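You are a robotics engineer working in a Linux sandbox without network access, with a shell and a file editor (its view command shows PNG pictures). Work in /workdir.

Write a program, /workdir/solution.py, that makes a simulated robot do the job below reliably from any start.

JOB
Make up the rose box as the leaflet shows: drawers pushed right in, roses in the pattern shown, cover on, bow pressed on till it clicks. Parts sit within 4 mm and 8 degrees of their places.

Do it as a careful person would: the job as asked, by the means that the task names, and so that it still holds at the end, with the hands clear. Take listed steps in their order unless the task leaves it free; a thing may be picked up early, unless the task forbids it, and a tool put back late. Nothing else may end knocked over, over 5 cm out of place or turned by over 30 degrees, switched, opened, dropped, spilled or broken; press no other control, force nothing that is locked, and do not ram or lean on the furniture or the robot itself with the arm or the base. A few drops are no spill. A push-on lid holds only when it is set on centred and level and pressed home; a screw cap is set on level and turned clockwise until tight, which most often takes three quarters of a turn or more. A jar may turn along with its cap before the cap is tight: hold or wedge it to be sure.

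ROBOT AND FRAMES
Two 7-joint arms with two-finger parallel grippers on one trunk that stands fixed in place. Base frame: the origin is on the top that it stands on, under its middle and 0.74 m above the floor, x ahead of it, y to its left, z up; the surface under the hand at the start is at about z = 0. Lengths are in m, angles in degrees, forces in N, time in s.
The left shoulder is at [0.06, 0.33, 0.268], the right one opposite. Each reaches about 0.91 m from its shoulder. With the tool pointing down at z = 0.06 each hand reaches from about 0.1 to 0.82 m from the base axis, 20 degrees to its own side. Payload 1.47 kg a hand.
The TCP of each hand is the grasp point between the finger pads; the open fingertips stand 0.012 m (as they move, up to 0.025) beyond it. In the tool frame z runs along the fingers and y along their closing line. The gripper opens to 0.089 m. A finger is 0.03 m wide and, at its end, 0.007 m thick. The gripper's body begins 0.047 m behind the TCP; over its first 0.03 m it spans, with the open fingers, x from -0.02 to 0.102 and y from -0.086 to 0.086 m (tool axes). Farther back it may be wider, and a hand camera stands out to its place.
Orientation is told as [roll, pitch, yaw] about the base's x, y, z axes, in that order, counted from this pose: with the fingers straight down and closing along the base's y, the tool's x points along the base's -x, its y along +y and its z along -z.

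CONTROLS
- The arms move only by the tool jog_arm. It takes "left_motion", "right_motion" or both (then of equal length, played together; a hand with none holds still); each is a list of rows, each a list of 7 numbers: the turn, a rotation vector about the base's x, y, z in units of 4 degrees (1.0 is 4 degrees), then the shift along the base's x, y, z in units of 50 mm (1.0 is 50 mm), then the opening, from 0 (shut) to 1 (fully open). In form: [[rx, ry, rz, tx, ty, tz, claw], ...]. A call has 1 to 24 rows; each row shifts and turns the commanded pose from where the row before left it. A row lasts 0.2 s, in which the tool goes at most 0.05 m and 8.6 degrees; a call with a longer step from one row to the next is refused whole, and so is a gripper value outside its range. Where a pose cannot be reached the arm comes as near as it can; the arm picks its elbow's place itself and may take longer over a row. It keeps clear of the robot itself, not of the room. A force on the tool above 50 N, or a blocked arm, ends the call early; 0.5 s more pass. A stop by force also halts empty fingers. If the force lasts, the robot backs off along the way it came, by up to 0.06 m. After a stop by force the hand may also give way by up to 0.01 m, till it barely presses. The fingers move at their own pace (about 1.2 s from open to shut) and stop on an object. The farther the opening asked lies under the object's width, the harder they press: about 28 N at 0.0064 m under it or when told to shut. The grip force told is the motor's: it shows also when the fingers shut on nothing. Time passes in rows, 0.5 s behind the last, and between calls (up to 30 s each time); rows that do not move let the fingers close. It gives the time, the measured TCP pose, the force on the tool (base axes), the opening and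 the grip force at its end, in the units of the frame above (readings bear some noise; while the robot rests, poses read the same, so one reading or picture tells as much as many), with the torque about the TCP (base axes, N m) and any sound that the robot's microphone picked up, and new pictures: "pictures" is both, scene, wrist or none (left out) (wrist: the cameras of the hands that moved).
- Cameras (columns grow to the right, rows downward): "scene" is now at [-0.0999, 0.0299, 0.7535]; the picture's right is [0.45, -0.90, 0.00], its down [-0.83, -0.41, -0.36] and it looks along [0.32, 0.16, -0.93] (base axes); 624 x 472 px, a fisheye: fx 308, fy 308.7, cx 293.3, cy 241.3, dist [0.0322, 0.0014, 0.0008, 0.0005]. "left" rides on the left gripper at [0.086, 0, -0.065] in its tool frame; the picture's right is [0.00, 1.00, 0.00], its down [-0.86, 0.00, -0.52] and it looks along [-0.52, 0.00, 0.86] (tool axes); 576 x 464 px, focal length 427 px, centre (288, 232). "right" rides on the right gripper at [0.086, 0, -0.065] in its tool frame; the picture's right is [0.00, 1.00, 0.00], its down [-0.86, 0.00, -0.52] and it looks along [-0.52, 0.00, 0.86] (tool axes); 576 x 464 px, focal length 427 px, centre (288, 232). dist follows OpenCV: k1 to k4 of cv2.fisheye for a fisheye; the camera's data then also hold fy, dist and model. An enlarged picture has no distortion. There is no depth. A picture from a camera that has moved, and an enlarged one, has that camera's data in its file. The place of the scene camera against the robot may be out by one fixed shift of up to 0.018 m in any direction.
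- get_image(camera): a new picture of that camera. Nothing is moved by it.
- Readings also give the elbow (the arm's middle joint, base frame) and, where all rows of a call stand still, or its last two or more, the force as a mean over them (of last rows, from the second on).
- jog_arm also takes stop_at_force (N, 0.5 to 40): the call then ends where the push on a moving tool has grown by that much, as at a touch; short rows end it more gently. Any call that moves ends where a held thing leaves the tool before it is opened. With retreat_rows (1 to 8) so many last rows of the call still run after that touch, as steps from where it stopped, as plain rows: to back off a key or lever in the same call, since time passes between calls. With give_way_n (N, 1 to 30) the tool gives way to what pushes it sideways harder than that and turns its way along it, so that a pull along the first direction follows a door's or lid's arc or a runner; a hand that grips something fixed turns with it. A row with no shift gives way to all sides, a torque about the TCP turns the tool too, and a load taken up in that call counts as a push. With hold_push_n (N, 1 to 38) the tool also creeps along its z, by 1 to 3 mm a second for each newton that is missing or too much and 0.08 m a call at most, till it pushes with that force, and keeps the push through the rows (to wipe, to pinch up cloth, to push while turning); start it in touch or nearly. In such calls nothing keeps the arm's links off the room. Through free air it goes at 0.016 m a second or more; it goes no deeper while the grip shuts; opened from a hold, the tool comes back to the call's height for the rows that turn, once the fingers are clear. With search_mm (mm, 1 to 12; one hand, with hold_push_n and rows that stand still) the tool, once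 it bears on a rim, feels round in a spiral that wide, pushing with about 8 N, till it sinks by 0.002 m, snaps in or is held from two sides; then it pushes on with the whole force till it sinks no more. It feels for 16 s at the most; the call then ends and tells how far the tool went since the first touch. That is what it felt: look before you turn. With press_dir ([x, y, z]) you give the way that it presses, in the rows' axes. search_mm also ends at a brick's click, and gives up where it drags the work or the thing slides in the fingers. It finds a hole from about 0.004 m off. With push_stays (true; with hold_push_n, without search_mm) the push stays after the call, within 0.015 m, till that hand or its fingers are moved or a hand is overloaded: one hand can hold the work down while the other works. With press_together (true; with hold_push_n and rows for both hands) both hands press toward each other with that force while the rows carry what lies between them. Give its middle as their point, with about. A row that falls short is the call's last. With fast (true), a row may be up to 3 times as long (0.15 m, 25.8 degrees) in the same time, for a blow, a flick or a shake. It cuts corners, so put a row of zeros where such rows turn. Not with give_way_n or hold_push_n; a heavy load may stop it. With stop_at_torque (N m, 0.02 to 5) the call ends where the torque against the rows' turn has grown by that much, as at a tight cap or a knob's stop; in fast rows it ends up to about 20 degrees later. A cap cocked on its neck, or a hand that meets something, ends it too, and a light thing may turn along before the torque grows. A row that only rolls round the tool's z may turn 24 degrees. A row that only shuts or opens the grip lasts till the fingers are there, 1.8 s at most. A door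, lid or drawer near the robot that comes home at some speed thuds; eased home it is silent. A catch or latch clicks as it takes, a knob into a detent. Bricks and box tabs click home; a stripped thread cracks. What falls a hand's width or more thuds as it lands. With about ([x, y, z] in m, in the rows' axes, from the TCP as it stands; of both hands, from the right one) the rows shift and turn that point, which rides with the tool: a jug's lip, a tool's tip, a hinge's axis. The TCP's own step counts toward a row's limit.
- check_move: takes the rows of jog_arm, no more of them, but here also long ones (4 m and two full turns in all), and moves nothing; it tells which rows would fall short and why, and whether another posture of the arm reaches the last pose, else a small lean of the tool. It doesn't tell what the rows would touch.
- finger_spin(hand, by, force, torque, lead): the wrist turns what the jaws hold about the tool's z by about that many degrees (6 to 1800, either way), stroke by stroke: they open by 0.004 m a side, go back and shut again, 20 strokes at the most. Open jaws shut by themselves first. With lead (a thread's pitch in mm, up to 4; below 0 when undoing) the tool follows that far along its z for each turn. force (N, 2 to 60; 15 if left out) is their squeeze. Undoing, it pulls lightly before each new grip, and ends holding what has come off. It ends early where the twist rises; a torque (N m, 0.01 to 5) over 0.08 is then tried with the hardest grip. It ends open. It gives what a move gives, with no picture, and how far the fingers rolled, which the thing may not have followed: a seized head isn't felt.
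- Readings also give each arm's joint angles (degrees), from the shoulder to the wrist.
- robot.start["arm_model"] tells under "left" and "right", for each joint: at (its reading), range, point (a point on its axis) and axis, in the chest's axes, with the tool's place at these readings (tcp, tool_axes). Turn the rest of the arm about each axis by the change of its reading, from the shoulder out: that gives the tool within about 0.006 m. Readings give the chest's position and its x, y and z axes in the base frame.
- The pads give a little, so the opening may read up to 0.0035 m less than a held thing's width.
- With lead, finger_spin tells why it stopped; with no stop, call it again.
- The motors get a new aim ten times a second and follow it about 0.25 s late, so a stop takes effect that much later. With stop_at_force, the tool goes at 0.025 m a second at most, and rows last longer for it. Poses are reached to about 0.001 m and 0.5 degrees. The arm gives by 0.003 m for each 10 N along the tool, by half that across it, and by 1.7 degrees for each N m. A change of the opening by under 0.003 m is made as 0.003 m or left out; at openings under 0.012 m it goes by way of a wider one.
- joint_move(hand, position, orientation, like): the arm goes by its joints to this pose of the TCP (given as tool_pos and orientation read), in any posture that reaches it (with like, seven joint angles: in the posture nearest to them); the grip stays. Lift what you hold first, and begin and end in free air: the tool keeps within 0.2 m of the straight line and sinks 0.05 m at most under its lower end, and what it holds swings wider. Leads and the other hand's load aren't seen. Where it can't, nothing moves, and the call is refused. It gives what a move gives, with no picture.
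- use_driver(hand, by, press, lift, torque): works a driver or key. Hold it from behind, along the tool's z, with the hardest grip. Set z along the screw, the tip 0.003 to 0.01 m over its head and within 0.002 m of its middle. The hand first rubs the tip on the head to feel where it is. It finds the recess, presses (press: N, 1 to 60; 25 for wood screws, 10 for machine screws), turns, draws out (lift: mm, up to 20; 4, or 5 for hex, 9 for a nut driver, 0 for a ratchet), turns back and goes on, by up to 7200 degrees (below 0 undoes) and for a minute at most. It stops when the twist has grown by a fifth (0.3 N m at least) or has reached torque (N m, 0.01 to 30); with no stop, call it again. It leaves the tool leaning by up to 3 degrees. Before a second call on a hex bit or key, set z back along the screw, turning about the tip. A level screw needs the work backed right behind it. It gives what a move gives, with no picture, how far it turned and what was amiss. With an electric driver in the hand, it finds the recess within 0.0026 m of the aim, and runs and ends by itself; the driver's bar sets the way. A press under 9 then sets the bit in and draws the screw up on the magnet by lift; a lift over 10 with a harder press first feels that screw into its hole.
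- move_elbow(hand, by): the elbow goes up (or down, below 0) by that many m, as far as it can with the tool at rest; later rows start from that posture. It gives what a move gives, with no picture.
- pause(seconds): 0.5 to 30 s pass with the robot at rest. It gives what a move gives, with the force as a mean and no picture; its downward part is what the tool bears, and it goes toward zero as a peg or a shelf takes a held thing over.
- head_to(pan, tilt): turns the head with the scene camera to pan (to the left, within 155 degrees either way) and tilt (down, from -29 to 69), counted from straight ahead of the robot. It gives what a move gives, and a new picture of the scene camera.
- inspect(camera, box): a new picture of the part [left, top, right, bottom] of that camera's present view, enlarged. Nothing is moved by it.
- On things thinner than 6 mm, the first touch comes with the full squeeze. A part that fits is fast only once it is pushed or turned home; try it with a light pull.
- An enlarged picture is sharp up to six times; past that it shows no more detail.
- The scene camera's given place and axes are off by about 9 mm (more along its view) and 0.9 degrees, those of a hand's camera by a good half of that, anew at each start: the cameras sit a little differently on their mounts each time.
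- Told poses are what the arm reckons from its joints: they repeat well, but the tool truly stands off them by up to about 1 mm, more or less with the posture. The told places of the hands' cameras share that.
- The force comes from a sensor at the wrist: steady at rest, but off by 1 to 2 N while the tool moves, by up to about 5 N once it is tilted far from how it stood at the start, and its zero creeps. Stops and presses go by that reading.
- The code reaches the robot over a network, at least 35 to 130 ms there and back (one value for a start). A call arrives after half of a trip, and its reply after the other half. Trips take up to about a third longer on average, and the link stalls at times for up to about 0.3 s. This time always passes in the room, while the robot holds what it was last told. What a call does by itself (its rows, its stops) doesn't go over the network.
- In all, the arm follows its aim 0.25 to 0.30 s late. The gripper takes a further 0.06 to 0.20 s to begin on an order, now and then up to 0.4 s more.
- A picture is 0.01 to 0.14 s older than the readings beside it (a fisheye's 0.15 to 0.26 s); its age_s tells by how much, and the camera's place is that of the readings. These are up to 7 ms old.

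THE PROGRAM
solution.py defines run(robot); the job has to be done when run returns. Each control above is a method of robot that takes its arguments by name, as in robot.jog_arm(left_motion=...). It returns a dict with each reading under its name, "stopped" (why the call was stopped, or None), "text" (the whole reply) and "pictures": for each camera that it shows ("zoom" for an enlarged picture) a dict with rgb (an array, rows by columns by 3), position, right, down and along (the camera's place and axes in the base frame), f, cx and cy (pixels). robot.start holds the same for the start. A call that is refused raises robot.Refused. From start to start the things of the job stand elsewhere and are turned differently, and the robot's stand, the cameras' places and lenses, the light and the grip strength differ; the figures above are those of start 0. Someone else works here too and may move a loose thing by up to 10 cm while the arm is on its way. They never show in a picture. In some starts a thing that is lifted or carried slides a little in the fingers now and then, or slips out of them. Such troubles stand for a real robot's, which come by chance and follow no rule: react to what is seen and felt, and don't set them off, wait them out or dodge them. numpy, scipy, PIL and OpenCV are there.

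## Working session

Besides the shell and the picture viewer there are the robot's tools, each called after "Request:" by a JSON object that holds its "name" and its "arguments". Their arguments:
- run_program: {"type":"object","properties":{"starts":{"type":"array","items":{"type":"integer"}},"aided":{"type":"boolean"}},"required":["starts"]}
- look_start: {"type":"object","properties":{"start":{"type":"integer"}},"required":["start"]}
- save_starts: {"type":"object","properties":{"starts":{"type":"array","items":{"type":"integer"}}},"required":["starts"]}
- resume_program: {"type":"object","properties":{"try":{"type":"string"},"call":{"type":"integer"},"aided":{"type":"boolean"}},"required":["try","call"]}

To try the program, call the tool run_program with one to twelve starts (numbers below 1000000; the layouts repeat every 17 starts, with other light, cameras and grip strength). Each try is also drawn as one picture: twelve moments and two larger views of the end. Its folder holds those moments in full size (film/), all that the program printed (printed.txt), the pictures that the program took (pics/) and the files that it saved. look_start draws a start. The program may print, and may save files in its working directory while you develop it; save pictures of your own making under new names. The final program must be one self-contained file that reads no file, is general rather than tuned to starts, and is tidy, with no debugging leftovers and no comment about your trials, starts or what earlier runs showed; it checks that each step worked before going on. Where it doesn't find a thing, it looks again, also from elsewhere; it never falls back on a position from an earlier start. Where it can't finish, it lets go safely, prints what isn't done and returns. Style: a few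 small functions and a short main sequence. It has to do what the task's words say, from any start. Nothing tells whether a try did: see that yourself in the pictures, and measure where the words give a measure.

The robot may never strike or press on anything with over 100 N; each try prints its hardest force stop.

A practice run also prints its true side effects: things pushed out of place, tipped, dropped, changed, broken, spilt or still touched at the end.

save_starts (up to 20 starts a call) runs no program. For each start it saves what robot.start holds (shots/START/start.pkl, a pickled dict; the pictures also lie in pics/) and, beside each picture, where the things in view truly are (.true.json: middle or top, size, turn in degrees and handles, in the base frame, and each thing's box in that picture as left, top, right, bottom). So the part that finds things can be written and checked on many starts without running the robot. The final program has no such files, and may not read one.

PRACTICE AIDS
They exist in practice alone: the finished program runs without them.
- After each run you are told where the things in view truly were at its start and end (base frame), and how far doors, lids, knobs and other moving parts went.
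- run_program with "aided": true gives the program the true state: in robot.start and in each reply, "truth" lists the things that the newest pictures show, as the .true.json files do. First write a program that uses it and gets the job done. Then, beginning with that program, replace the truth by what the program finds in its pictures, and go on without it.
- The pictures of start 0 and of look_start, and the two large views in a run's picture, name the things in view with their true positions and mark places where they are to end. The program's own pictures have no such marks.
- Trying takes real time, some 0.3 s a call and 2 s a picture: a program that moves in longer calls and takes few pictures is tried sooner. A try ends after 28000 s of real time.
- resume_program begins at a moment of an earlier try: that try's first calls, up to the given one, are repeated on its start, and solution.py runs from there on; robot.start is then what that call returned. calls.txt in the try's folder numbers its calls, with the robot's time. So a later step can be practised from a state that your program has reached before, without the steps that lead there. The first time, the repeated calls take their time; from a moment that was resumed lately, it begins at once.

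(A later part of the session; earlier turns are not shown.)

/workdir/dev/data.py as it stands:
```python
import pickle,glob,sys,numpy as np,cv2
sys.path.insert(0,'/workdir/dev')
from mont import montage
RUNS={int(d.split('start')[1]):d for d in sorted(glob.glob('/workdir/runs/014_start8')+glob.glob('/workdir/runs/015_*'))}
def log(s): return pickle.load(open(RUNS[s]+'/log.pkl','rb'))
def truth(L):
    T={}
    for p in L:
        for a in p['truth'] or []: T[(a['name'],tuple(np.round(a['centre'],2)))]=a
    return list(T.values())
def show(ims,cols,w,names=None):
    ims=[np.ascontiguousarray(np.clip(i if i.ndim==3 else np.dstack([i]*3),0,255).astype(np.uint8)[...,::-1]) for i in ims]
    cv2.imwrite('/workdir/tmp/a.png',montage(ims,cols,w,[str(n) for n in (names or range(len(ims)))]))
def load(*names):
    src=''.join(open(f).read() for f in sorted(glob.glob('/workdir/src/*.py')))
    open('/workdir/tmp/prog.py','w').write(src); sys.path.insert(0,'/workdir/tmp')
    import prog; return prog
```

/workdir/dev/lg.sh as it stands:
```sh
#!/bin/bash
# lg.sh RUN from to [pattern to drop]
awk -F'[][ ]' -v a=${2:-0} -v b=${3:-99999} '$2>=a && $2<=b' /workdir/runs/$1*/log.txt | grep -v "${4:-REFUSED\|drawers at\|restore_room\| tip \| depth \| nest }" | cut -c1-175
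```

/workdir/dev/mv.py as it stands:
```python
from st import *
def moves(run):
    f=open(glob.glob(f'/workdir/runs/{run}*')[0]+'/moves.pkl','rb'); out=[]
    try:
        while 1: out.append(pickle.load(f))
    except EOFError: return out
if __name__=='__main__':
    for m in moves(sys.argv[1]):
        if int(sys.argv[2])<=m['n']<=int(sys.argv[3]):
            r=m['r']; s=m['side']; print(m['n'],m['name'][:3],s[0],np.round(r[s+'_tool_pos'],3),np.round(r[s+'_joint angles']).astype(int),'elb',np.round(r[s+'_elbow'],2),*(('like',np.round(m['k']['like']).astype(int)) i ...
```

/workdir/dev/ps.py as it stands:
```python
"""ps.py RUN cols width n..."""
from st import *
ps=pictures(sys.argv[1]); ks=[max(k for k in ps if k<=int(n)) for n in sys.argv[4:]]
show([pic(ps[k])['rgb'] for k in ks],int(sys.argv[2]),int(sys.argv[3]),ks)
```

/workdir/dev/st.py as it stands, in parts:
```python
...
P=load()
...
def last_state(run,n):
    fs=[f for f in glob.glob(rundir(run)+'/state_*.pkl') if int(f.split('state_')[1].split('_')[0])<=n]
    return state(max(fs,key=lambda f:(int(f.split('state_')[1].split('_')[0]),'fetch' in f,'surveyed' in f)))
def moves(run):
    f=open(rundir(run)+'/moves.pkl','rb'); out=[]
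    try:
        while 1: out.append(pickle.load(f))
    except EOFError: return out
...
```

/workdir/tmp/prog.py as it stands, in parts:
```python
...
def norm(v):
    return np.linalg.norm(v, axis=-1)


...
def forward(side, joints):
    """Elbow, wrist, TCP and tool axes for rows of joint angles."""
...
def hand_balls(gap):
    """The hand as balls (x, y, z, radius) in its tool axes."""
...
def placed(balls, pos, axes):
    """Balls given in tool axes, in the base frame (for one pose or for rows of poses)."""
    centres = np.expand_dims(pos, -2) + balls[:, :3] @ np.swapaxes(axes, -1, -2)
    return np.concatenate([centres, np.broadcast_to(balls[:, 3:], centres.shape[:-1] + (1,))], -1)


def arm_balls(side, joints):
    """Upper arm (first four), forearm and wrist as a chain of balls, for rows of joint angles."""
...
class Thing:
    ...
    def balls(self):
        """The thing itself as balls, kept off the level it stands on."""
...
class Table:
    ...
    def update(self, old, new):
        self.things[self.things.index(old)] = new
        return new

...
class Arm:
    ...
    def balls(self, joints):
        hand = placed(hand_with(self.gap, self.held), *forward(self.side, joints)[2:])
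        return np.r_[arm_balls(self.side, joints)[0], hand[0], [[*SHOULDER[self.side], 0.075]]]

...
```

```bash
cd /workdir/dev && python3 -c "
from st import *
for m in moves('047_start110'):
    if 68<=m['n']<=73:
        print(m['n'],{k:v for k,v in m.items() if k not in('r',)} if 0 else '', m['r']['stopped']); print('   ',m['r']['text'][:500].replace('\n',' | '))
"; cat ../src/50_fitting*
```

```text
68  None


# ---------------------------------------------------------------- fitting the parts

LANE, LET_GO = 0.107, 0.041  # how far out of its seat a drawer is set down, and let go


def seat_moves(arm, held, seat):
    """Moves that show the box to the hand's camera and then bring the held part to its seat."""
    box, moves = arm.table.box, []
    part, out = box.seat(seat), -box.axes[:, 1]
    for pos, axes in tool_poses(held, part):
        upright = tool_axes(heading(-axes[:, 0]))
        if part.kind == "drawer":
            sighting = aimed(upright, box.place([SEATS[seat][1][0], 0, FOAM_Z]), 0.3, 20)
            way = [pos + LANE * out + 0.08 * UP, pos + LANE * out, pos + LET_GO * out]
        elif part.is_rose:
            sighting, way = aimed(upright, box.place(HOLES[seat]), 0.21, 18), [pos + 0.04 * UP, pos]
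        elif part.kind == "cover":
            sighting, way = aimed(axes, box.place([0, 0, FOAM_Z]), 0.3, 20), [pos + 0.07 * UP, pos]
        else:
            sighting, way = aimed(upright, part.pos + 0.02 * UP, 0.2, 14), [pos + 0.04 * UP, pos]
        if lean(axes) < (58 if arm.held else 47):  # a plan leaves some slack
            moves.append(Move(arm, [sighting] + [(place, axes) for place in way], 0, open_gap(part), held))
    return moves


def check_box(arm, view):
    """The box as it is known, unless a picture that is half hidden by a large part clearly shows it elsewhere."""
    box = arm.table.box
    model = Thing("veiled box", box.pos, box.axes) if arm.held.kind == "cover" else box
    here, seen = refine([view], model, 0.006), refine([view], model, 0.12)
    _say('check_box', round(norm(seen.place(HOLES) - box.place(HOLES)).mean(), 4), round(seen.score, 2), round(here.score, 2))
    if seen.score > here.score + 0.08:
        arm.table.update(box, replace(box, pos=seen.pos, axes=seen.axes))
        raise Trouble("the box is not where it was")
    return box


def note_drawer(table, arms, seat, knob):
    """Looks at the box, and notes by how much a drawer whose knob ends at a point stands out of its seat."""
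    box = look_at_box(table, arms)
    across, along, _ = box.seat(seat).local(knob) + [0, DRAWER_HALF[1] + KNOB, 0]
    _say('drawer out', round(-along, 4), round(across, 4))
    box.ajar[seat] = -along
    if abs(across) > 0.015 or -along > 0.09:
        box.filled.remove(seat)
        del box.ajar[seat]
        raise Trouble("a drawer has missed its slot")


def set_level(arm, pos, axes):
    """Stands the held drawer on the table; if it has tipped in the fingers, it is let down and gripped anew."""
    arm.feel(pos - 0.009 * UP, axes)
    if not -0.007 < arm.pos[2] - pos[2] < 0.02:
        raise Trouble("the drawer does not come down on the table")
    if arm.pos[2] > pos[2] + 0.002:
        _say('regrip', round(arm.pos[2] - pos[2], 4))
        held = arm.held
        arm.release(0.064)
        arm.go(pos, axes)
        arm.held = held
        arm.set_gap(GRIPS["drawer"].tight)


def fit_drawer(arm, seat, axes):
    """Slides the held drawer half way into its slot."""
    box = check_box(arm, arm.view())
    home, axes = tool_pose(arm.held, box.seat(seat))
    out = -box.axes[:, 1]
    arm.go(home + LANE * out + 0.08 * UP, axes)
    set_level(arm, at_height(home + LANE * out, home[2] - SLOT_Z), axes)
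    home = at_height(home, arm.pos[2] + SLOT_Z + 0.001)
    arm.go(home + LANE * out, axes)
    if arm.feel(home + LET_GO * out, axes, force=8):
        arm.feel(home + LANE * out, axes, force=8)
        raise Trouble("the drawer jams")
    box.filled.add(seat)
    box.ajar[seat] = LET_GO
    drawer = arm.release(0.067)
    arm.go(arm.pos + 0.11 * UP, step=0.015)
    note_drawer(arm.table, [arm], seat, drawer.place([0, -DRAWER_HALF[1] - KNOB, 0]))


def push_moves(arms, box, seat):
    """Moves that bring shut fingers down behind the knob of a drawer and push it home."""
    out = -box.axes[:, 1]
    end = at_height(box.seat(seat).place([0, -DRAWER_HALF[1] - KNOB - FINGER_HALF, 0]), 0.012)
    start = end + (box.ajar[seat] + 0.012) * out
    for arm, side, nod in product(arms, (90, -90), (0, 12, -12, 24, -24)):
        axes = tool_axes(box.yaw + side, nod)
        poses = [(tip - 0.022 * axes[:, 2], axes) for tip in (start + 0.12 * UP, start, end)]
        yield Move(arm, poses, 0.05 * abs(nod), 0)


def push_drawer(table, arms, seat):
    """Pushes a drawer by its knob until the box slides along with it."""
    for attempt in range(3):
        move = begin(push_moves(arms, table.box, seat))
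        if not move:
            raise Trouble("there is no way to push a drawer in")
        arm, out, (above, axes), (start, _), (end, _) = move.arm, -table.box.axes[:, 1], *move.poses
        arm.set_gap(0)
        arm.go(start + 0.075 * UP, axes)
        if arm.feel(start, axes):
            raise Trouble("something stands behind a drawer")
        arm.feel(end - 0.006 * out, axes, force=10, step=0.004)
        knob = arm.pos + 0.022 * axes[:, 2] - FINGER_HALF * out
        arm.go(arm.pos + 0.015 * out, step=0.01)
        arm.go(at_height(arm.pos, above[2]))
        note_drawer(table, [arm], seat, knob)
        if table.box.ajar[seat] < 0.0025 + 0.0005 * attempt:
            del table.box.ajar[seat]
            return
    raise Trouble("a drawer does not go right in")


def aim_rose(arm, tip, axes):
    """Notes where the held rose's stem ends, and gives the tool's axes, near these, that stand it upright."""
    stem = unit(arm.held.pos - tip)
    arm.held = replace(arm.held, pos=tip + HEAD_TO_TIP * stem, axes=turning(arm.held.axes[:, 2], stem) @ arm.held.axes)
    spin = Rotation.from_matrix(turning(axes @ stem, UP)).as_rotvec()
    return Rotation.from_rotvec(spin * ramp(np.degrees(norm(spin)), 3, 8)).as_matrix() @ axes


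def stick_in(arm, hole, tip, axes):
    """Feels the tip of the held rose's stem into a hole; tells if it went in, and no deeper than the stem is long.

    Where the stem meets the foam instead, the height tells how to aim once more.
    """
    for _ in range(2):
        axes = aim_rose(arm, tip, axes)
        above = hole - axes @ tip
        arm.go(above + 0.012 * UP, axes)
        below = above - (STEM + 0.006) * UP
        arm.feel(below, axes, expected=0.01)
        if 0.006 < above[2] - arm.pos[2] < STEM - 0.004:  # the stem rubs in its hole
            arm.feel(below, axes, force=6, expected=0.01)
        depth = above[2] - arm.pos[2]
        _say('depth', round(depth, 4), arm.readings[arm.side + '_ft_force'])
        if depth > 0.015:
            return depth < STEM + 0.0045
        ray = tip - CAMERA_PLACE
        tip = tip + ray * np.clip(depth - 0.002, -0.005, 0.005) / (axes @ ray)[2]
        arm.go(arm.pos + (0.01 + max(depth, 0)) * UP)
    return False


def stands_in(view, goal):
    """Whether a picture shows a rose upright in its seat."""
    rose = rose_near(view, goal)
    _say('planted', round(1000 * norm(rose.pos - goal.pos), 1), round(rose.score, 2), rose.tilt)
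    return rose.tilt < 1 and rose.score > 0.3 and norm(rose.pos - goal.pos) < 0.007


def plant_rose(arm, seat, axes):
    """Sticks the held rose into its hole, and looks whether it stands there."""
    known, sighting, view = arm.table.box, (arm.pos, arm.axes), arm.view()
    box, holes = track_box(arm.table, view)
    if norm(box.pos - known.pos) > 0.015:
        raise Trouble("the box has been moved")
    hole = at_height(holes.get(seat, box.place(HOLES[seat])), FOAM_Z)
    seen = find_stem_tip(view, arm.load)
    tip = (seen - arm.pos) @ arm.axes if seen is not None else arm.held.place([0, 0, -HEAD_TO_TIP])
    _say('tip', (tip * 1000).round(1), (arm.held.place([0, 0, -HEAD_TO_TIP]) * 1000).round(1), seen is not None, seat in holes, len(holes), _held(arm))
    if not stick_in(arm, hole, tip, axes):
        arm.go(arm.pos + 0.04 * UP, step=0.01)
        arm.go(*sighting)
        unload(arm)
        raise Trouble("a rose does not go into its hole")
    box.filled.add(seat)
    arm.release(open_gap(box.seat(seat)))
    arm.go(arm.pos + 0.04 * UP, step=0.01)
    arm.go(*sighting)
    if not stands_in(arm.view(), box.seat(seat)):
        box.filled.remove(seat)
        raise Trouble("a rose does not stand in its hole")


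def nest_cover(arm, goal, corner):
    """Lowers one corner of the held cover beside the foam, draws it against the foam, and lets the rest down."""
    signs = np.r_[corner, 0]
    point = signs * np.r_[FOAM_HALF, 0]

    def pose(out, height, tilt):
        axes = goal.axes @ turn("XY", -3.2 * tilt * signs[1], 2.5 * tilt * signs[0])
        place = goal.place(point + out * signs) + height * UP - axes @ point
        return tool_pose(arm.held, replace(goal, pos=place, axes=axes))

    for step in ((0.003, 0.014, 1), (0.003, 0.002, 1), (-0.004, 0.002, 1), (-0.003, 0.003, 0), (-0.003, -0.005, 0)):
        arm.feel(*pose(*step), force=5, step=0.004)
        _say('nest', step, (arm.pos - pose(*step)[0]).round(4))
    return goal.moved(-0.003 * goal.axes @ signs)


def put_cover(arm, seat, axes):
    """Puts the held cover on, and feels with the open fingers whether its top is as low as it should be."""
    view, grip = arm.view(), GRIPS["cover"]
    box = check_box(arm, view)
    guesses = [arm.load.turned(angle).moved(-sag * UP)
               for angle, sag in product(np.arange(-10, 10.1, 0.5), (-0.0015, 0, 0.0015, 0.003, 0.0045, 0.006))]
    seen = search([View(arm.camera, view.picture)], guesses, 0.001, 0.0012)[0]
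    _say('cover in hand', _err(seen), _err(arm.load), _held(arm))
    if seen.score > 0.06:
        arm.held = seen.seen_from(arm.pos, arm.axes)
    goal = max((box.seat(seat), box.seat(seat).turned(180)), key=lambda goal: goal.axes[:, 0] @ arm.load.axes[:, 0])
    arm.go(*tool_pose(arm.held, goal.moved(0.06 * UP)))
    for corner in ((1, 1), (-1, -1), (1, -1)):
        goal = nest_cover(arm, goal, corner)
        cover = arm.release(grip.wide)
        arm.feel(arm.pos - 0.016 * UP, force=5)
        top = arm.lowest()
        _say('cover top', round(top, 4))
        if top < goal.pos[2] + COVER_Z + 0.003:
            arm.table.update(box, box.moved(goal.pos - box.seat(seat).pos)).filled.add(seat)
            return arm.go(arm.pos + 0.09 * UP, step=0.015)
        arm.go(arm.pos + 0.004 * UP)
        arm.set_gap(grip.tight)
        arm.held = replace(cover, pos=at_height(cover.pos, top - COVER_Z)).seen_from(arm.pos, arm.axes)
        arm.feel(arm.pos + 0.015 * UP, force=10)
    raise Trouble("the cover does not go down")


def press_home(arm, **options):
    """Presses down harder and harder until something has clicked."""
    for force in (20, 30, 38):
        if not arm.clicked:
            arm.jog(rows=8, hold_push_n=force, press_dir=[0, 0, -1], **options)
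            _say('press', force, arm.pos, arm.readings[arm.side + '_ft_force'])


def put_bow(arm, seat, axes):
    """Feels the held bow onto the cover's peg and presses it till it clicks, with the shut fingers if need be."""
    box, view = arm.table.box, arm.view()
    peg = refine([view], Thing("peg", box.seat(COVER).pos), 0.02)
    seen = peg if peg.score > 0.5 else refine([view], box.seat(COVER), 0.02)
    shift = seen.pos - box.seat(COVER).pos
    _say('peg', shift.round(4), peg.score, _held(arm))
    if seen.score < 0.1 or norm(shift) > 0.01:
        raise Trouble("the box is not where it was")
    pos = box.seat(seat).pos + shift / 2 - axes @ arm.held.pos
    arm.go(pos + 0.03 * UP, axes)
    arm.clicked = False
    arm.feel(pos - 0.004 * UP, axes)
    _say('bow', (arm.pos - pos).round(4), arm.readings[arm.side + '_ft_force'])
    press_home(arm, search_mm=6)
    _say('bow', (arm.pos - pos).round(4), arm.readings[arm.side + '_ft_force'])
    if not arm.clicked and arm.pos[2] > pos[2] + 0.01:
        raise Trouble("the bow does not find its peg")
    bow = arm.release(GRIPS["bow"].wide)
    arm.go(arm.pos + 0.04 * UP, step=0.015)
    if not arm.clicked:
        arm.set_gap(0)
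        arm.go(at_height(bow.pos, arm.pos[2]), tool_axes(heading(-axes[:, 0])))
        arm.feel(arm.pos - 0.04 * UP)
        press_home(arm)
    if not arm.clicked:
        raise Trouble("the bow does not click")
    box.filled.add(seat)
    arm.go(arm.pos + 0.05 * UP, step=0.015)


FITTERS = {"drawer": fit_drawer, "cover": put_cover, "bow": put_bow, **dict.fromkeys(COLOURS, plant_rose)}Traceback (most recent call last):
  File "<string>", line 5, in <module>
    print(m['n'],{k:v for k,v in m.items() if k not in('r',)} if 0 else '', m['r']['stopped']); print('   ',m['r']['text'][:500].replace('\n',' | '))
                                                                                                            ~~~~~~^^^^^^^^
KeyError: 'text'
```

```bash
cd /workdir/dev && python3 -c "
from st import *
for m in moves('047_start110'):
    if 68<=m['n']<=73:
        print(m['n'],m.keys(), m['r']['stopped'], m['r']['left_ft_force'], m['r']['left_ft_torque'])
"; python3 ps.py 047_start110 2 500 0 58 2>&1 | tail -1; ls ../runs/047_start110/film
```

```text
68 dict_keys(['n', 'name', 'side', 'k', 'r']) None [-0.4, -0.5, -1.9] [-0.04, 0.02, 0.04]
69 dict_keys(['n', 'name', 'side', 'k', 'r']) stopped in row 4 (left hand): the force on the tool changed by as much as was asked; the commanded pose now lies on the row's line, as far along as the tool got [0.1, 0.7, -2.5] [-0.12, 0.02, 0.0]
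70 dict_keys(['n', 'name', 'side', 'k', 'r']) stopped in row 3 (left hand): the force on the tool changed by as much as was asked; the commanded pose now lies on the row's line, as far along as the tool got [0.3, 0.2, -2.7] [-0.06, 0.05, 0.01]
71 dict_keys(['n', 'name', 'side', 'k', 'r']) stopped in row 3 (left hand): the force on the tool changed by as much as was asked; the commanded pose now lies on the row's line, as far along as the tool got [0.1, 0.1, -2.4] [-0.04, 0.02, 0.0]
72 dict_keys(['n', 'name', 'side', 'k', 'r']) stopped in row 3 (left hand): the force on the tool changed by as much as was asked; the commanded pose now lies on the row's line, as far along as the tool got [0.1, -0.3, -2.4] [0.03, 0.01, 0.0]
73 dict_keys(['n', 'name', 'side', 'k', 'r']) None [0.0, 0.1, -2.1] [-0.04, 0.0, 0.01]
ValueError: max() iterable argument is empty
00_0s.png
01_24s.png
02_55s.png
03_85s.png
04_138s.png
05_170s.png
06_232s.png
07_288s.png
08_351s.png
09_435s.png
10_544s.png
11_650s.png
```

```bash
cd /workdir/dev && bash lg.sh 047_start110 74 370 | cut -c1-200 | head -70; python3 st.py ../runs/047_start110/state_56_surveyed.pkl ../runs/047_start110/state_212_fetch.pkl
```

```text
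[99 196s] surveyed walls [0.71, 0.85, 2.0] missing {} real 295s
[99 196s] == make_room real 295 cpu 88
[99 196s] room 5.3 [ 0.   -0.06  0.  ] [] right 15
[112 225s] == fetch [12 13] real 334 cpu 94
[112 225s] plan drawer(0.417,0.105,0.000 y175 s0.63)<-1.3,0.0 0.2> right 13 3.0 180
[118 232s] hover drawer(0.417,0.104,0.000 y175 s0.74)<-1.5,-0.1 0.2> [0.     0.0003 0.    ] 0.5
[125 245s] check_box 0.0004 0.79 0.79
[136 268s] drawer out 0.0413 0.0007
[146 288s] drawer out -0.0008 -0.0009
[146 288s] == fetch [12] real 406 cpu 96
[146 288s] plan drawer(0.497,0.075,0.000 y-180 s0.61)<-0.9,0.4 0.0> right 12 5.6 168
[152 292s] hover drawer(0.497,0.075,0.000 y-179 s0.70)<-0.8,0.3 0.6> [-0.0002  0.0003  0.    ] 0.46
[158 303s]    text: heard: thud
[158 303s]    text: stopped (right hand): the held thing left the tool; the commanded pose is now the measured one
[158 303s] TROUBLE the right hand has lost hold of the drawer | call:871 < swing:1038 < <genexpr>:1089 < travel:1089
[180 336s] surveyed walls [0.71, 0.85, 2.0] missing {} real 469s
[180 336s] == make_room real 469 cpu 105
[180 336s] room 2.9 [ 0.   -0.03  0.  ] [] right 6
[212 396s] == fetch [12] real 536 cpu 110
[212 396s] plan drawer(0.465,0.097,0.000 y166 s0.61)<-0.7,0.3 -0.6> right 12 3.3 180
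[218 407s] hover drawer(0.465,0.097,0.000 y167 s0.64)<-0.2,0.2 0.0> [ 0.0002 -0.0003  0.    ] 0.48
[233 432s] == fetch [12] real 578 cpu 113
[233 432s] plan drawer(0.470,0.110,0.000 y-45 s0.00)<0.4,-0.6 0.0> right 12 5.1 180
[240 441s] hover drawer(0.469,0.111,0.000 y-45 s0.69)<-0.4,-0.0 0.0> [-0.0006 -0.0003  0.    ] 0.49
[255 465s] == fetch [12] real 616 cpu 116
[255 465s] plan drawer(0.470,0.110,0.000 y-45 s0.00)<-0.6,-0.6 0.0> right 12 7.6 180
[262 478s] hover drawer(0.470,0.111,0.000 y-46 s0.70)<-1.0,0.3 -0.6> [ 0.0088 -0.0195  0.    ] 0.04
[262 478s] TROUBLE a drawer is not where it was | hover:1575 < take:1580 < fetch:2178
[280 507s] surveyed walls [0.71, 0.85, 2.0] missing {} real 672s
[280 507s] == make_room real 672 cpu 127
[280 507s] room 3.2 [-0.03  -0.015  0.   ] [] right 9
[293 531s] == fetch [12] real 705 cpu 132
[293 531s] plan drawer(0.491,0.179,0.000 y-45 s0.66)<-0.7,0.1 0.2> right 12 4.0 180
[299 537s] hover drawer(0.491,0.179,0.000 y-45 s0.69)<-0.8,0.1 0.2> [-0.0004  0.0002  0.    ] 0.51
[313 560s] == fetch [12] real 739 cpu 134
[313 560s] set aside drawer(0.470,0.110,0.000 y-45 s0.00)<0.4,-0.6 0.0> right [0.41 0.07 0.  ] 8.0 180
[318 572s] hover drawer(0.470,0.110,0.000 y-45 s0.67)<0.2,-0.1 0.0> [-0.0005  0.      0.    ] 0.49
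[327 590s] == fetch [12] real 775 cpu 139
[327 590s] plan drawer(0.410,0.070,0.000 y-90 s0.00)<-0.5,0.0 0.0> right 12 6.3 180
[334 599s] hover drawer(0.410,0.070,0.000 y-90 s0.68)<-0.3,-0.1 0.0> [0.0005 0.0002 0.    ] 0.48
[349 621s] == fetch [12] real 811 cpu 142
[349 621s] plan drawer(0.470,0.110,0.000 y-45 s0.00)<0.4,-0.6 0.0> right 12 9.1 180
[356 638s] hover drawer(0.471,0.110,0.000 y-45 s0.69)<0.5,-0.2 0.0> [-0.0013 -0.0008  0.    ] 0.49
[363 650s]    text: the left upper arm leant on something, up to 8 N
[363 650s] END real 850s cpu 151s
```

View /workdir/tmp/a.png

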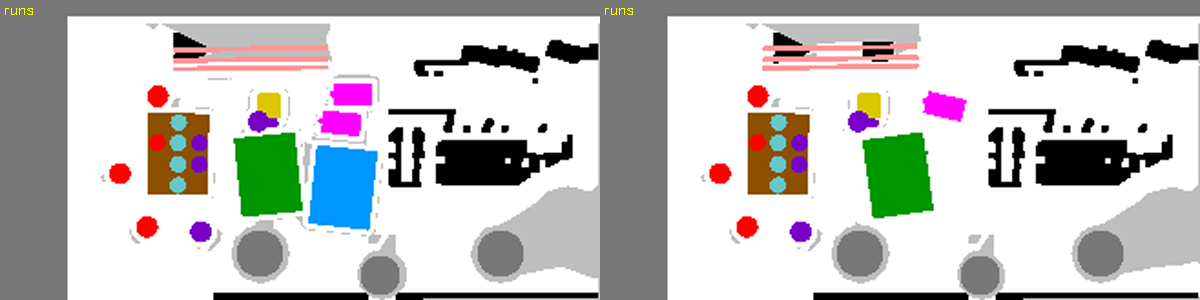

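```bash
cd /workdir/dev && python3 mv.py 047_start110 355 363 | cut -c1-200; python3 -c "
from st import *
ms=moves('047_start110')
r={}
for m in ms: r.update(m['r'])
print({k:v for k,v in r.items() if 'left' in k})
im=cv2.imread('../runs/047_start110/film.png'); print(im.shape)
"
```

```text
355 jog r [0.447 0.087 0.072] [   4   43   52  102  -40   56 -153] elb [ 0.28 -0.27  0.46] [ 0.5 -0.9  1.3] 0.0889 
357 jog r [0.447 0.087 0.072] [   4   43   52  102  -40   56 -153] elb [ 0.28 -0.27  0.46] [ 0.5 -0.9  1.4] 0.0707 
358 jog r [0.447 0.087 0.033] [   6   46   48  102  -43   52 -151] elb [ 0.29 -0.26  0.44] [ 0.7 -0.6  0.8] 0.0707 
359 jog r [0.447 0.087 0.033] [   6   46   48  102  -43   52 -151] elb [ 0.29 -0.26  0.44] [ 0.9 -0.4  1. ] 0.0551 
360 jog r [0.447 0.087 0.084] [   4   42   52  101  -39   57 -154] elb [ 0.27 -0.27  0.47] [ 0.4 -0.6 -0.1] 0.0551 
361 jog r [0.447 0.087 0.123] [   2   38   55  100  -36   61 -156] elb [ 0.26 -0.28  0.48] [ 0.7 -0.9 -0.1] 0.0551 
362 joi r [0.45  0.101 0.286] [   5   30   65   87  -44   82 -133] elb [ 0.22 -0.27  0.51] like [   4   31   67   87  -45   83 -132] 
363 joi r [0.211 0.201 0.29 ] [  19   59  100   83  -60  102 -168] elb [ 0.28 -0.2   0.43] like [  20   61  103   84  -62  104 -168] 
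{'left_tool_pos': [0.0602, 0.7402, 0.4104], 'left_orientation': [0.0, 0.0, 180.0], 'left_ft_force': [0.2, 0.8, -2.6], 'left_ft_torque': [-0.13, 0.01, 0.01], 'left_finger_gap': 0.0135, 'left_grasp_force': 26.6, 'left_joint angles': [-52.6, -13.4, -31.4, 98.7, -6.9, 92.8, -83.7], 'left_elbow': [0.0229, 0.3271, 0.5631], "left joints allow a turn about the tool's z of": [130.0, -250.0], 'left_mean force': [0.2, 0.76, -2.62], 'stopped in row 4 (left hand)': "the force on the tool changed by as much as was asked; the commanded pose now lies on the row's line, as far along as the tool got", 'stopped in row 3 (left hand)': "the force on the tool changed by as much as was asked; the commanded pose now lies on the row's line, as far along as the tool got", 'the left upper arm leant on something, up to 8 N': ''}
(1000, 1280, 3)
```

View /workdir/runs/047_start110/film/11_650s.png

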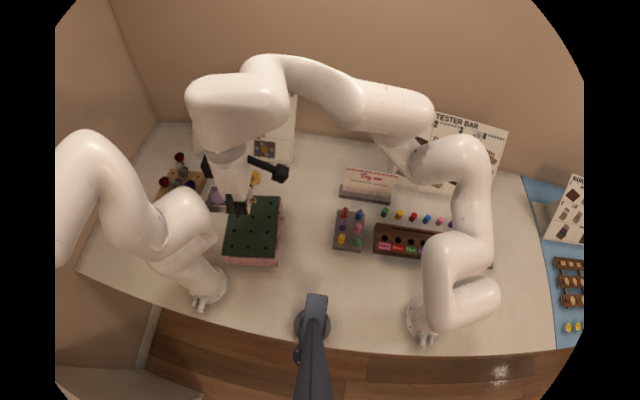

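```bash
cd /workdir/dev && sed -n 1,175p ../src/10_geometry.py; sed -n 1,60p ../src/00_head.py
```

```text
# ---------------------------------------------------------------- geometry

def norm(v):
    return np.linalg.norm(v, axis=-1)


def unit(v):
    return v / np.maximum(norm(v), 1e-12)[..., None]


def wrap(angle, period=360):
    return (angle + period / 2) % period - period / 2


def heading(v):
    return np.degrees(np.arctan2(v[1], v[0]))


def at_height(point, z):
    return np.array([point[0], point[1], z])


def turn(axes, *angles):
    """Rotation matrices from Euler angles, each a number or an array."""
    angles = np.stack(np.broadcast_arrays(*angles), -1)
    matrices = Rotation.from_euler(axes, angles.reshape(-1, len(axes)), degrees=True).as_matrix()
    return matrices.reshape(angles.shape[:-1] + (3, 3))


def turning(direction, other):
    """The least turn that takes one direction to another."""
    return Rotation.align_vectors(other, direction)[0].as_matrix()


def tool_axes(yaw, lean=0.0):
    """Fingers down, camera opposite to yaw; a positive lean moves the hand's body toward yaw."""
    return turn("ZY", yaw, lean) @ np.diag([-1.0, 1, -1])


def lattice(half, step):
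    """Points that fill a rectangle round the origin, its edges included."""
    xs, ys = (np.linspace(-h, h, int(np.ceil(2 * h / step)) + 1) for h in half)
    return np.array([[x, y, 0] for x in xs for y in ys])


def forward(side, joints):
    """Elbow, wrist, TCP and tool axes for rows of joint angles."""
    q = np.atleast_2d(joints) * JOINT_SIGN[side]
    upper = turn("ZYZ", *q[:, :3].T)
    fore = upper @ turn("Y", q[:, 3])
    last = fore @ turn("ZY", *q[:, 4:6].T)
    elbow = SHOULDER[side] + upper @ UPPER_ARM
    wrist = elbow + fore @ FOREARM
    return elbow, wrist, wrist + last @ WRIST, last @ turn("Z", q[:, 6] + 180)


def inverse(side, pos, axes):
    """Rows of joint angles that reach a pose: closed form, for each of many angles of the last joint."""
    roll = np.repeat(np.arange(-170, 171, 2.0), 2)
    last = axes @ turn("Z", 180 - roll)
    span = pos - last @ WRIST - SHOULDER[side]
    bend = (norm(span) ** 2 - norm(UPPER_ARM) ** 2 - norm(FOREARM) ** 2) / (2 * norm(UPPER_ARM) * norm(FOREARM))
    elbow = np.degrees(np.arccos(bend.clip(-1, 1)) + np.arctan2(*UPPER_ARM[::2]) - np.arctan2(*FOREARM[::2]))
    slant = np.degrees(np.arctan2(*(UPPER_ARM + turn("Y", elbow) @ FOREARM).T[::2]))
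    along, hinge = unit(span), last[:, :, 1]
    share = (along * hinge).sum(1)
    across = hinge - share[:, None] * along
    cos = -share / np.tan(np.radians(elbow - slant)) / np.maximum(norm(across), 1e-9)
    sin = np.resize([1, -1], len(roll)) * np.sqrt((1 - cos ** 2).clip(0))
    inward = unit(cos[:, None] * unit(across) + sin[:, None] * np.cross(along, unit(across)))
    upper = np.stack([inward, np.cross(along, inward), along], -1) @ turn("Y", -slant)
    rest = (upper @ turn("Y", elbow)).transpose(0, 2, 1) @ last
    q = np.degrees([np.arctan2(upper[:, 1, 2], upper[:, 0, 2]), np.arccos(upper[:, 2, 2].clip(-1, 1)),
                    np.arctan2(upper[:, 2, 1], -upper[:, 2, 0]), np.radians(elbow),
                    np.arctan2(-rest[:, 0, 1], rest[:, 1, 1]), np.arctan2(-rest[:, 2, 0], rest[:, 2, 2]),
                    np.radians(roll)]).T[(abs(bend) < 1) & (abs(cos) < 1)]
    q = wrap(np.r_[q, q * [1, -1, 1, 1, 1, 1, 1] + [180, 0, 180, 0, 0, 0, 0]] * JOINT_SIGN[side])
    return q[((q > JOINT_RANGE[0]) & (q < JOINT_RANGE[1])).all(1)]


def follow(side, joints, pos, axes):
    """The postures on the straight way to a pose, if the joints turn as little as they can."""
    way = [joints]
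    for steps_left in (5, 4, 3, 2, 1):
        _, _, places, frames = forward(side, way[-1] + np.r_[np.zeros((1, 7)), 0.01 * np.eye(7)])
        places, frames = np.r_[places, [pos]], np.r_[frames, [axes]]
        changes = np.c_[places - places[0], Rotation.from_matrix(frames @ frames[0].T).as_rotvec()]
        way.append(way[-1] + 0.01 * np.linalg.pinv(changes[1:8].T) @ changes[8] / steps_left)
    return np.array(way)


def finger_reach(gap):
    """How far the fingertips stand beyond the TCP."""
    return np.sqrt(0.055 ** 2 - (gap / 2 - 0.009) ** 2) - 0.03


@lru_cache
def hand_balls(gap):
    """The hand as balls (x, y, z, radius) in its tool axes."""
    tip = finger_reach(gap)
    balls = [(0, 0, -0.068, 0.021), (-0.038, 0, -0.1, 0.024), (0.06, 0, -0.11, 0.012),
             (0, 0, -0.175, 0.044), (0, 0, -0.25, 0.055)]
    for s in (-1, 1):
        balls += [(x, s * (gap / 2 + 0.003), tip - 0.003, 0.003) for x in (-0.012, 0, 0.012)]
        balls += [(x, s * (gap / 2 + 0.006), tip - 0.022, 0.006) for x in (-0.009, 0.009)]
        balls += [(0, s * (gap / 2 + 0.012), tip - 0.048, 0.015), (0, s * (gap / 2 + 0.03), -0.055, 0.017),
                  (0, s * 0.03, -0.068, 0.021), (0, s * 0.018, -0.115, 0.038), (0.092, s * 0.008, -0.085, 0.02)]
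    return np.array(balls)


def placed(balls, pos, axes):
    """Balls given in tool axes, in the base frame (for one pose or for rows of poses)."""
    centres = np.expand_dims(pos, -2) + balls[:, :3] @ np.swapaxes(axes, -1, -2)
    return np.concatenate([centres, np.broadcast_to(balls[:, 3:], centres.shape[:-1] + (1,))], -1)


def arm_balls(side, joints):
    """Upper arm (first four), forearm and wrist as a chain of balls, for rows of joint angles."""
    q = np.atleast_2d(joints) * JOINT_SIGN[side]
    upper = turn("ZYZ", *q[:, :3].T)
    shoulder = placed(np.array([[0, 0, 0, 0.06], [0, -0.07, 0, 0.06]]), SHOULDER[side], turn("Z", q[:, 0]))
    middle = placed(np.array([[0, 0, 0.16, 0.06], [*UPPER_ARM, 0.07]]), SHOULDER[side], upper)
    fore = np.array([[0, 0.088, 0, 0.05], [-0.07, 0.08, 0.09, 0.05], [-0.0775, 0, 0.13, 0.06],
                     [-0.0775, 0, 0.24, 0.06], [*FOREARM, 0.075]])
    return np.concatenate([shoulder, middle, placed(fore, middle[:, 1, :3], upper @ turn("Y", q[:, 3]))], 1)


def ball_gaps(a, b):
    """Least distance between two sets of balls (the leading axes broadcast)."""
    a, b = a[..., :, None, :], b[..., None, :, :]
    return (norm(a[..., :3] - b[..., :3]) - a[..., 3] - b[..., 3]).min((-1, -2))


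@dataclass(eq=False)
class Block:
    """A solid: a cuboid with half sizes, grown by a radius."""
    centre: np.ndarray
    half: tuple
    axes: np.ndarray = field(default_factory=lambda: np.eye(3))
    radius: float = 0.0

    def distance(self, points):
        out = abs((points - self.centre) @ self.axes) - self.half
        return norm(out.clip(0)) + out.max(-1).clip(None, 0) - self.radius

    def corners(self):
        """Balls whose hull is the solid's part above the table."""
        points = self.centre + np.array(list(product((-1, 1), repeat=3))) * self.half @ self.axes.T
        return np.c_[points[:, :2], points[:, 2].clip(0), np.full(8, self.radius)]


def clearance(balls, solids):
    """Distance of each ball to the nearest of the solids."""
    gaps = [solid.distance(balls[..., :3]) for solid in solids]
    return np.min(gaps + [np.ones(balls.shape[:-1])], axis=0) - balls[..., 3]


MAST = [Block(np.array([0, 0, 0.4]), (0.015, 0.015, 0.4), radius=0.015),
        Block(np.array([0, 0, 0]), (0, 0, 0), radius=0.058),
        Block(np.array([0.035, 0, 0.07]), (0.05, 0.03, 0.03))]
COLUMNS = [Block(at_height(shoulder, z), (0, 0, z), radius=radius)
           for shoulder in SHOULDER.values() for z, radius in ((0, 0.068), (0.13, 0.056))]
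STAND = MAST + COLUMNS
BEHIND = Block(np.array([-1, 0, 0]), (0.97, 0, 2), radius=0.09)  # the mast and what is behind it: no place for hands
"""Make up the rose box: drawers in, roses in the leaflet's pattern, cover on, bow clicked on.

Lengths are in metres and angles in degrees. A thing's yaw turns its own axes about the base's z;
the box has its long side along its own x and its drawer slots toward its own -y.
"""
from collections import Counter
from contextlib import contextmanager
from copy import copy
from dataclasses import dataclass, field, replace
from functools import lru_cache
from heapq import heappop, heappush
from itertools import islice, product

import cv2
import numpy as np
from scipy import ndimage, optimize
from scipy.spatial.transform import Rotation

# The leaflet's pattern from above, back row first, with the drawers toward the viewer.
PATTERN = [["red", "white", "purple", "red"],
           ["white", "purple", "red", "white"],
           ["purple", "red", "white", "purple"]]

# The parts.
BOX_HALF, FOAM_HALF, RIM_Z, FOAM_Z = np.array([0.106, 0.081]), np.array([0.102, 0.077]), 0.066, 0.074
HOLES = np.array([[x, y, FOAM_Z] for y in (0.05, 0, -0.05) for x in (-0.075, -0.025, 0.025, 0.075)])
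SLOTS_X, SLOT_Z = (-0.05, 0.05), 0.003
DRAWER_HALF, DRAWER_Z, KNOB = np.array([0.028, 0.05]), 0.029, 0.013
HEAD_RADIUS, HEAD_TO_TOP, HEAD_TO_TIP = 0.02, 0.0165, 0.046
COVER_Z, PEG_Z, BOW_RADIUS = 0.0535, 0.074, 0.036
RACK_HALF, RACK_Z, STEM = np.array([0.08, 0.109]), 0.034, 0.027

# The sixteen seats in the box: what goes there, and where in the box's axes. The roses' are numbered as the holes.
SEATS = [(colour, hole + [0, 0, HEAD_TO_TIP - STEM]) for colour, hole in zip(sum(PATTERN, []), HOLES)]
SEATS += [("drawer", (x, DRAWER_HALF[1] - BOX_HALF[1], SLOT_Z)) for x in SLOTS_X]
SEATS += [("cover", (0, 0, RIM_Z)), ("bow", (0, 0, RIM_Z + COVER_Z))]
COVER, BOW = 14, 15
STAGES = {"drawers": (12, 13), "back row": range(4), "middle row": range(4, 8), "front row": range(8, 12),
          "cover": (COVER,), "bow": (BOW,)}

# The robot.
SHOULDER = {"left": np.array([0.06, 0.33, 0.268]), "right": np.array([0.06, -0.33, 0.268])}
JOINT_SIGN = {"left": np.array([-1, 1, -1, 1, -1, 1, -1]), "right": np.ones(7)}
JOINT_RANGE = np.array([[-135, -75, -105, 3, -110, -45, -170], [135, 112, 105, 177, 110, 165, 170]])  # as used
UPPER_ARM, FOREARM = np.array([0.0525, 0, 0.293]), np.array([-0.0775, 0, 0.3425])
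WRIST = np.array([-0.076, 0, 0.2468])
CAMERA_PLACE, CAMERA_TILT = np.array([0.086, 0, -0.065]), 31.0
FULL_GAP, FINGER_HALF = 0.0888, 0.015
LEAST_ROOM = 0.485  # that the shoulders need to each side; no wall stands nearer
WORST_COST = 9.0  # moves that cost more are not made
UP = np.array([0, 0, 1.0])
MIDDLE = np.array([0.33, 0.18, 0])  # of the part of the table that is searched


class Trouble(Exception):
    """A step did not work out."""
```

```bash
cd /workdir/dev && cat > t1.py <<'E'
from st import *
np.set_printoptions(precision=3,suppress=True,linewidth=200)
b=last_state('047_start110',362)
ms=moves('047_start110')
for m in ms:
    if m['n']<=362: b.arms[0].readings.update(m['r'])
L,R=sorted(b.arms,key=lambda a:a.side)
q0=R.joints; q1=np.array([m for m in ms if m['n']==363][0]['r']['right_joint angles'])
print(q0,q1,L.joints)
o=L.balls(L.joints); print(o[:5])
for q in np.linspace(q0,q1,9):
    links=P.arm_balls('right',q)[0]; hand=P.placed(P.hand_balls(P.FULL_GAP),*[x[0] for x in P.forward('right',q)[2:]])
    a=np.r_[links,hand]
    d=P.norm(a[:,None,:3]-o[None,:,:3])-a[:,None,3]-o[None,:,3]
    i,j=np.unravel_index(d.argmin(),d.shape)
    print(P.forward('right',q)[2][0],round(d.min(),3),i,a[i],j,o[j])
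E
python3 t1.py; grep -n "leant" ../runs/*/log.txt | cut -c1-150 | tail -30; tail -5 ../runs/047_start110/printed.txt
```

```text
[   5.1   29.8   65.2   86.8  -43.8   81.8 -132.9] [  19.1   58.6   99.9   83.4  -59.5  102.3 -168.5] [-52.6 -13.4 -31.4  98.7  -6.9  92.8 -83.7]
[[ 0.06   0.33   0.268  0.06 ]
 [ 0.116  0.287  0.268  0.06 ]
 [ 0.037  0.301  0.424  0.06 ]
 [ 0.024  0.327  0.563  0.07 ]
 [-0.063  0.337  0.553  0.05 ]]
[0.449 0.101 0.286] 0.237 30 [0.403 0.172 0.323 0.017] 1 [0.116 0.287 0.268 0.06 ]
[0.416 0.124 0.278] 0.191 30 [0.36  0.188 0.316 0.017] 1 [0.116 0.287 0.268 0.06 ]
[0.382 0.144 0.273] 0.149 30 [0.319 0.199 0.312 0.017] 1 [0.116 0.287 0.268 0.06 ]
[0.349 0.16  0.27 ] 0.112 30 [0.28  0.206 0.311 0.017] 1 [0.116 0.287 0.268 0.06 ]
[0.318 0.173 0.271] 0.08 30 [0.244 0.208 0.314 0.017] 1 [0.116 0.287 0.268 0.06 ]
[0.288 0.184 0.273] 0.057 30 [0.211 0.208 0.319 0.017] 1 [0.116 0.287 0.268 0.06 ]
[0.26  0.192 0.277] 0.044 30 [0.182 0.205 0.326 0.017] 1 [0.116 0.287 0.268 0.06 ]
[0.234 0.197 0.283] 0.041 30 [0.158 0.199 0.335 0.017] 1 [0.116 0.287 0.268 0.06 ]
[0.212 0.201 0.29 ] 0.031 24 [0.163 0.207 0.281 0.003] 1 [0.116 0.287 0.268 0.06 ]
../runs/027_start1/log.txt:90:[321 552s]    text: the left forearm leant on something, up to 46 N
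../runs/027_start1/log.txt:92:[322 553s]    text: the left forearm leant on something, up to 47 N
../runs/027_start1/log.txt:94:[323 554s]    text: the left forearm leant on something, up to 51 N
../runs/027_start1/log.txt:96:[324 555s]    text: the left forearm leant on something, up to 48 N
../runs/027_start1/log.txt:98:[325 556s]    text: the left forearm leant on something, up to 49 N
../runs/027_start1/log.txt:100:[326 557s]    text: the left forearm leant on something, up to 46 N
../runs/027_start1/log.txt:102:[327 558s]    text: the left forearm leant on something, up to 48 N
../runs/027_start1/log.txt:104:[328 560s]    text: the left forearm leant on something, up to 59 N
../runs/027_start1/log.txt:106:[329 562s]    text: the left forearm leant on something, up to 45 N
../runs/027_start1/log.txt:116:[371 626s]    text: the left forearm leant on something, up to 39 N
../runs/027_start1/log.txt:118:[372 627s]    text: the left forearm leant on something, up to 64 N
../runs/027_start1/log.txt:120:[373 629s]    text: the left forearm leant on something, up to 52 N
../runs/027_start1/log.txt:122:[374 630s]    text: the left forearm leant on something, up to 48 N
../runs/027_start1/log.txt:124:[375 631s]    text: the left forearm leant on something, up to 51 N
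../runs/027_start1/log.txt:126:[376 632s]    text: the left forearm leant on something, up to 46 N
../runs/027_start1/log.txt:128:[377 633s]    text: the left forearm leant on something, up to 47 N
../runs/027_start1/log.txt:130:[378 634s]    text: the left forearm leant on something, up to 49 N
../runs/027_start1/log.txt:132:[379 635s]    text: the left forearm leant on something, up to 47 N
../runs/027_start1/log.txt:134:[380 636s]    text: the left forearm leant on something, up to 46 N
../runs/027_start1/log.txt:136:[381 638s]    text: the left forearm leant on something, up to 57 N
../runs/027_start1/log.txt:138:[382 640s]    text: the left forearm leant on something, up to 41 N
../runs/028_start0/log.txt:25:[148 299s]    text: the left forearm leant on something, up to 177 N
../runs/028_start9/log.txt:62:[301 500s]    text: the right wrist leant on something, up to 26 N
../runs/031_start7/log.txt:15:[118 151s]    text: the left wrist leant on something, up to 156 N
../runs/031_start8/log.txt:135:[496 817s]    text: the right upper arm leant on something, up to 13 N
../runs/035_start16/log.txt:1:[59 101s]    text: the left forearm leant on something, up to 34 N
../runs/036_start16/log.txt:104:[356 590s]    text: the left forearm leant on something, up to 43 N
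../runs/037_start17/log.txt:38:[261 477s]    text: the left forearm leant on something, up to 50 N
../runs/037_start23/log.txt:1:[24 43s]    text: the left forearm leant on something, up to 63 N
../runs/047_start110/log.txt:76:[363 650s]    text: the left upper arm leant on something, up to 8 N
Looking again: there is no room to put the cover down.
Looking again: the right hand has lost hold of the drawer.
Looking again: a drawer is not where it was.
[363]    text: the left upper arm leant on something, up to 8 N
[363] END real 850s cpu 151s
```

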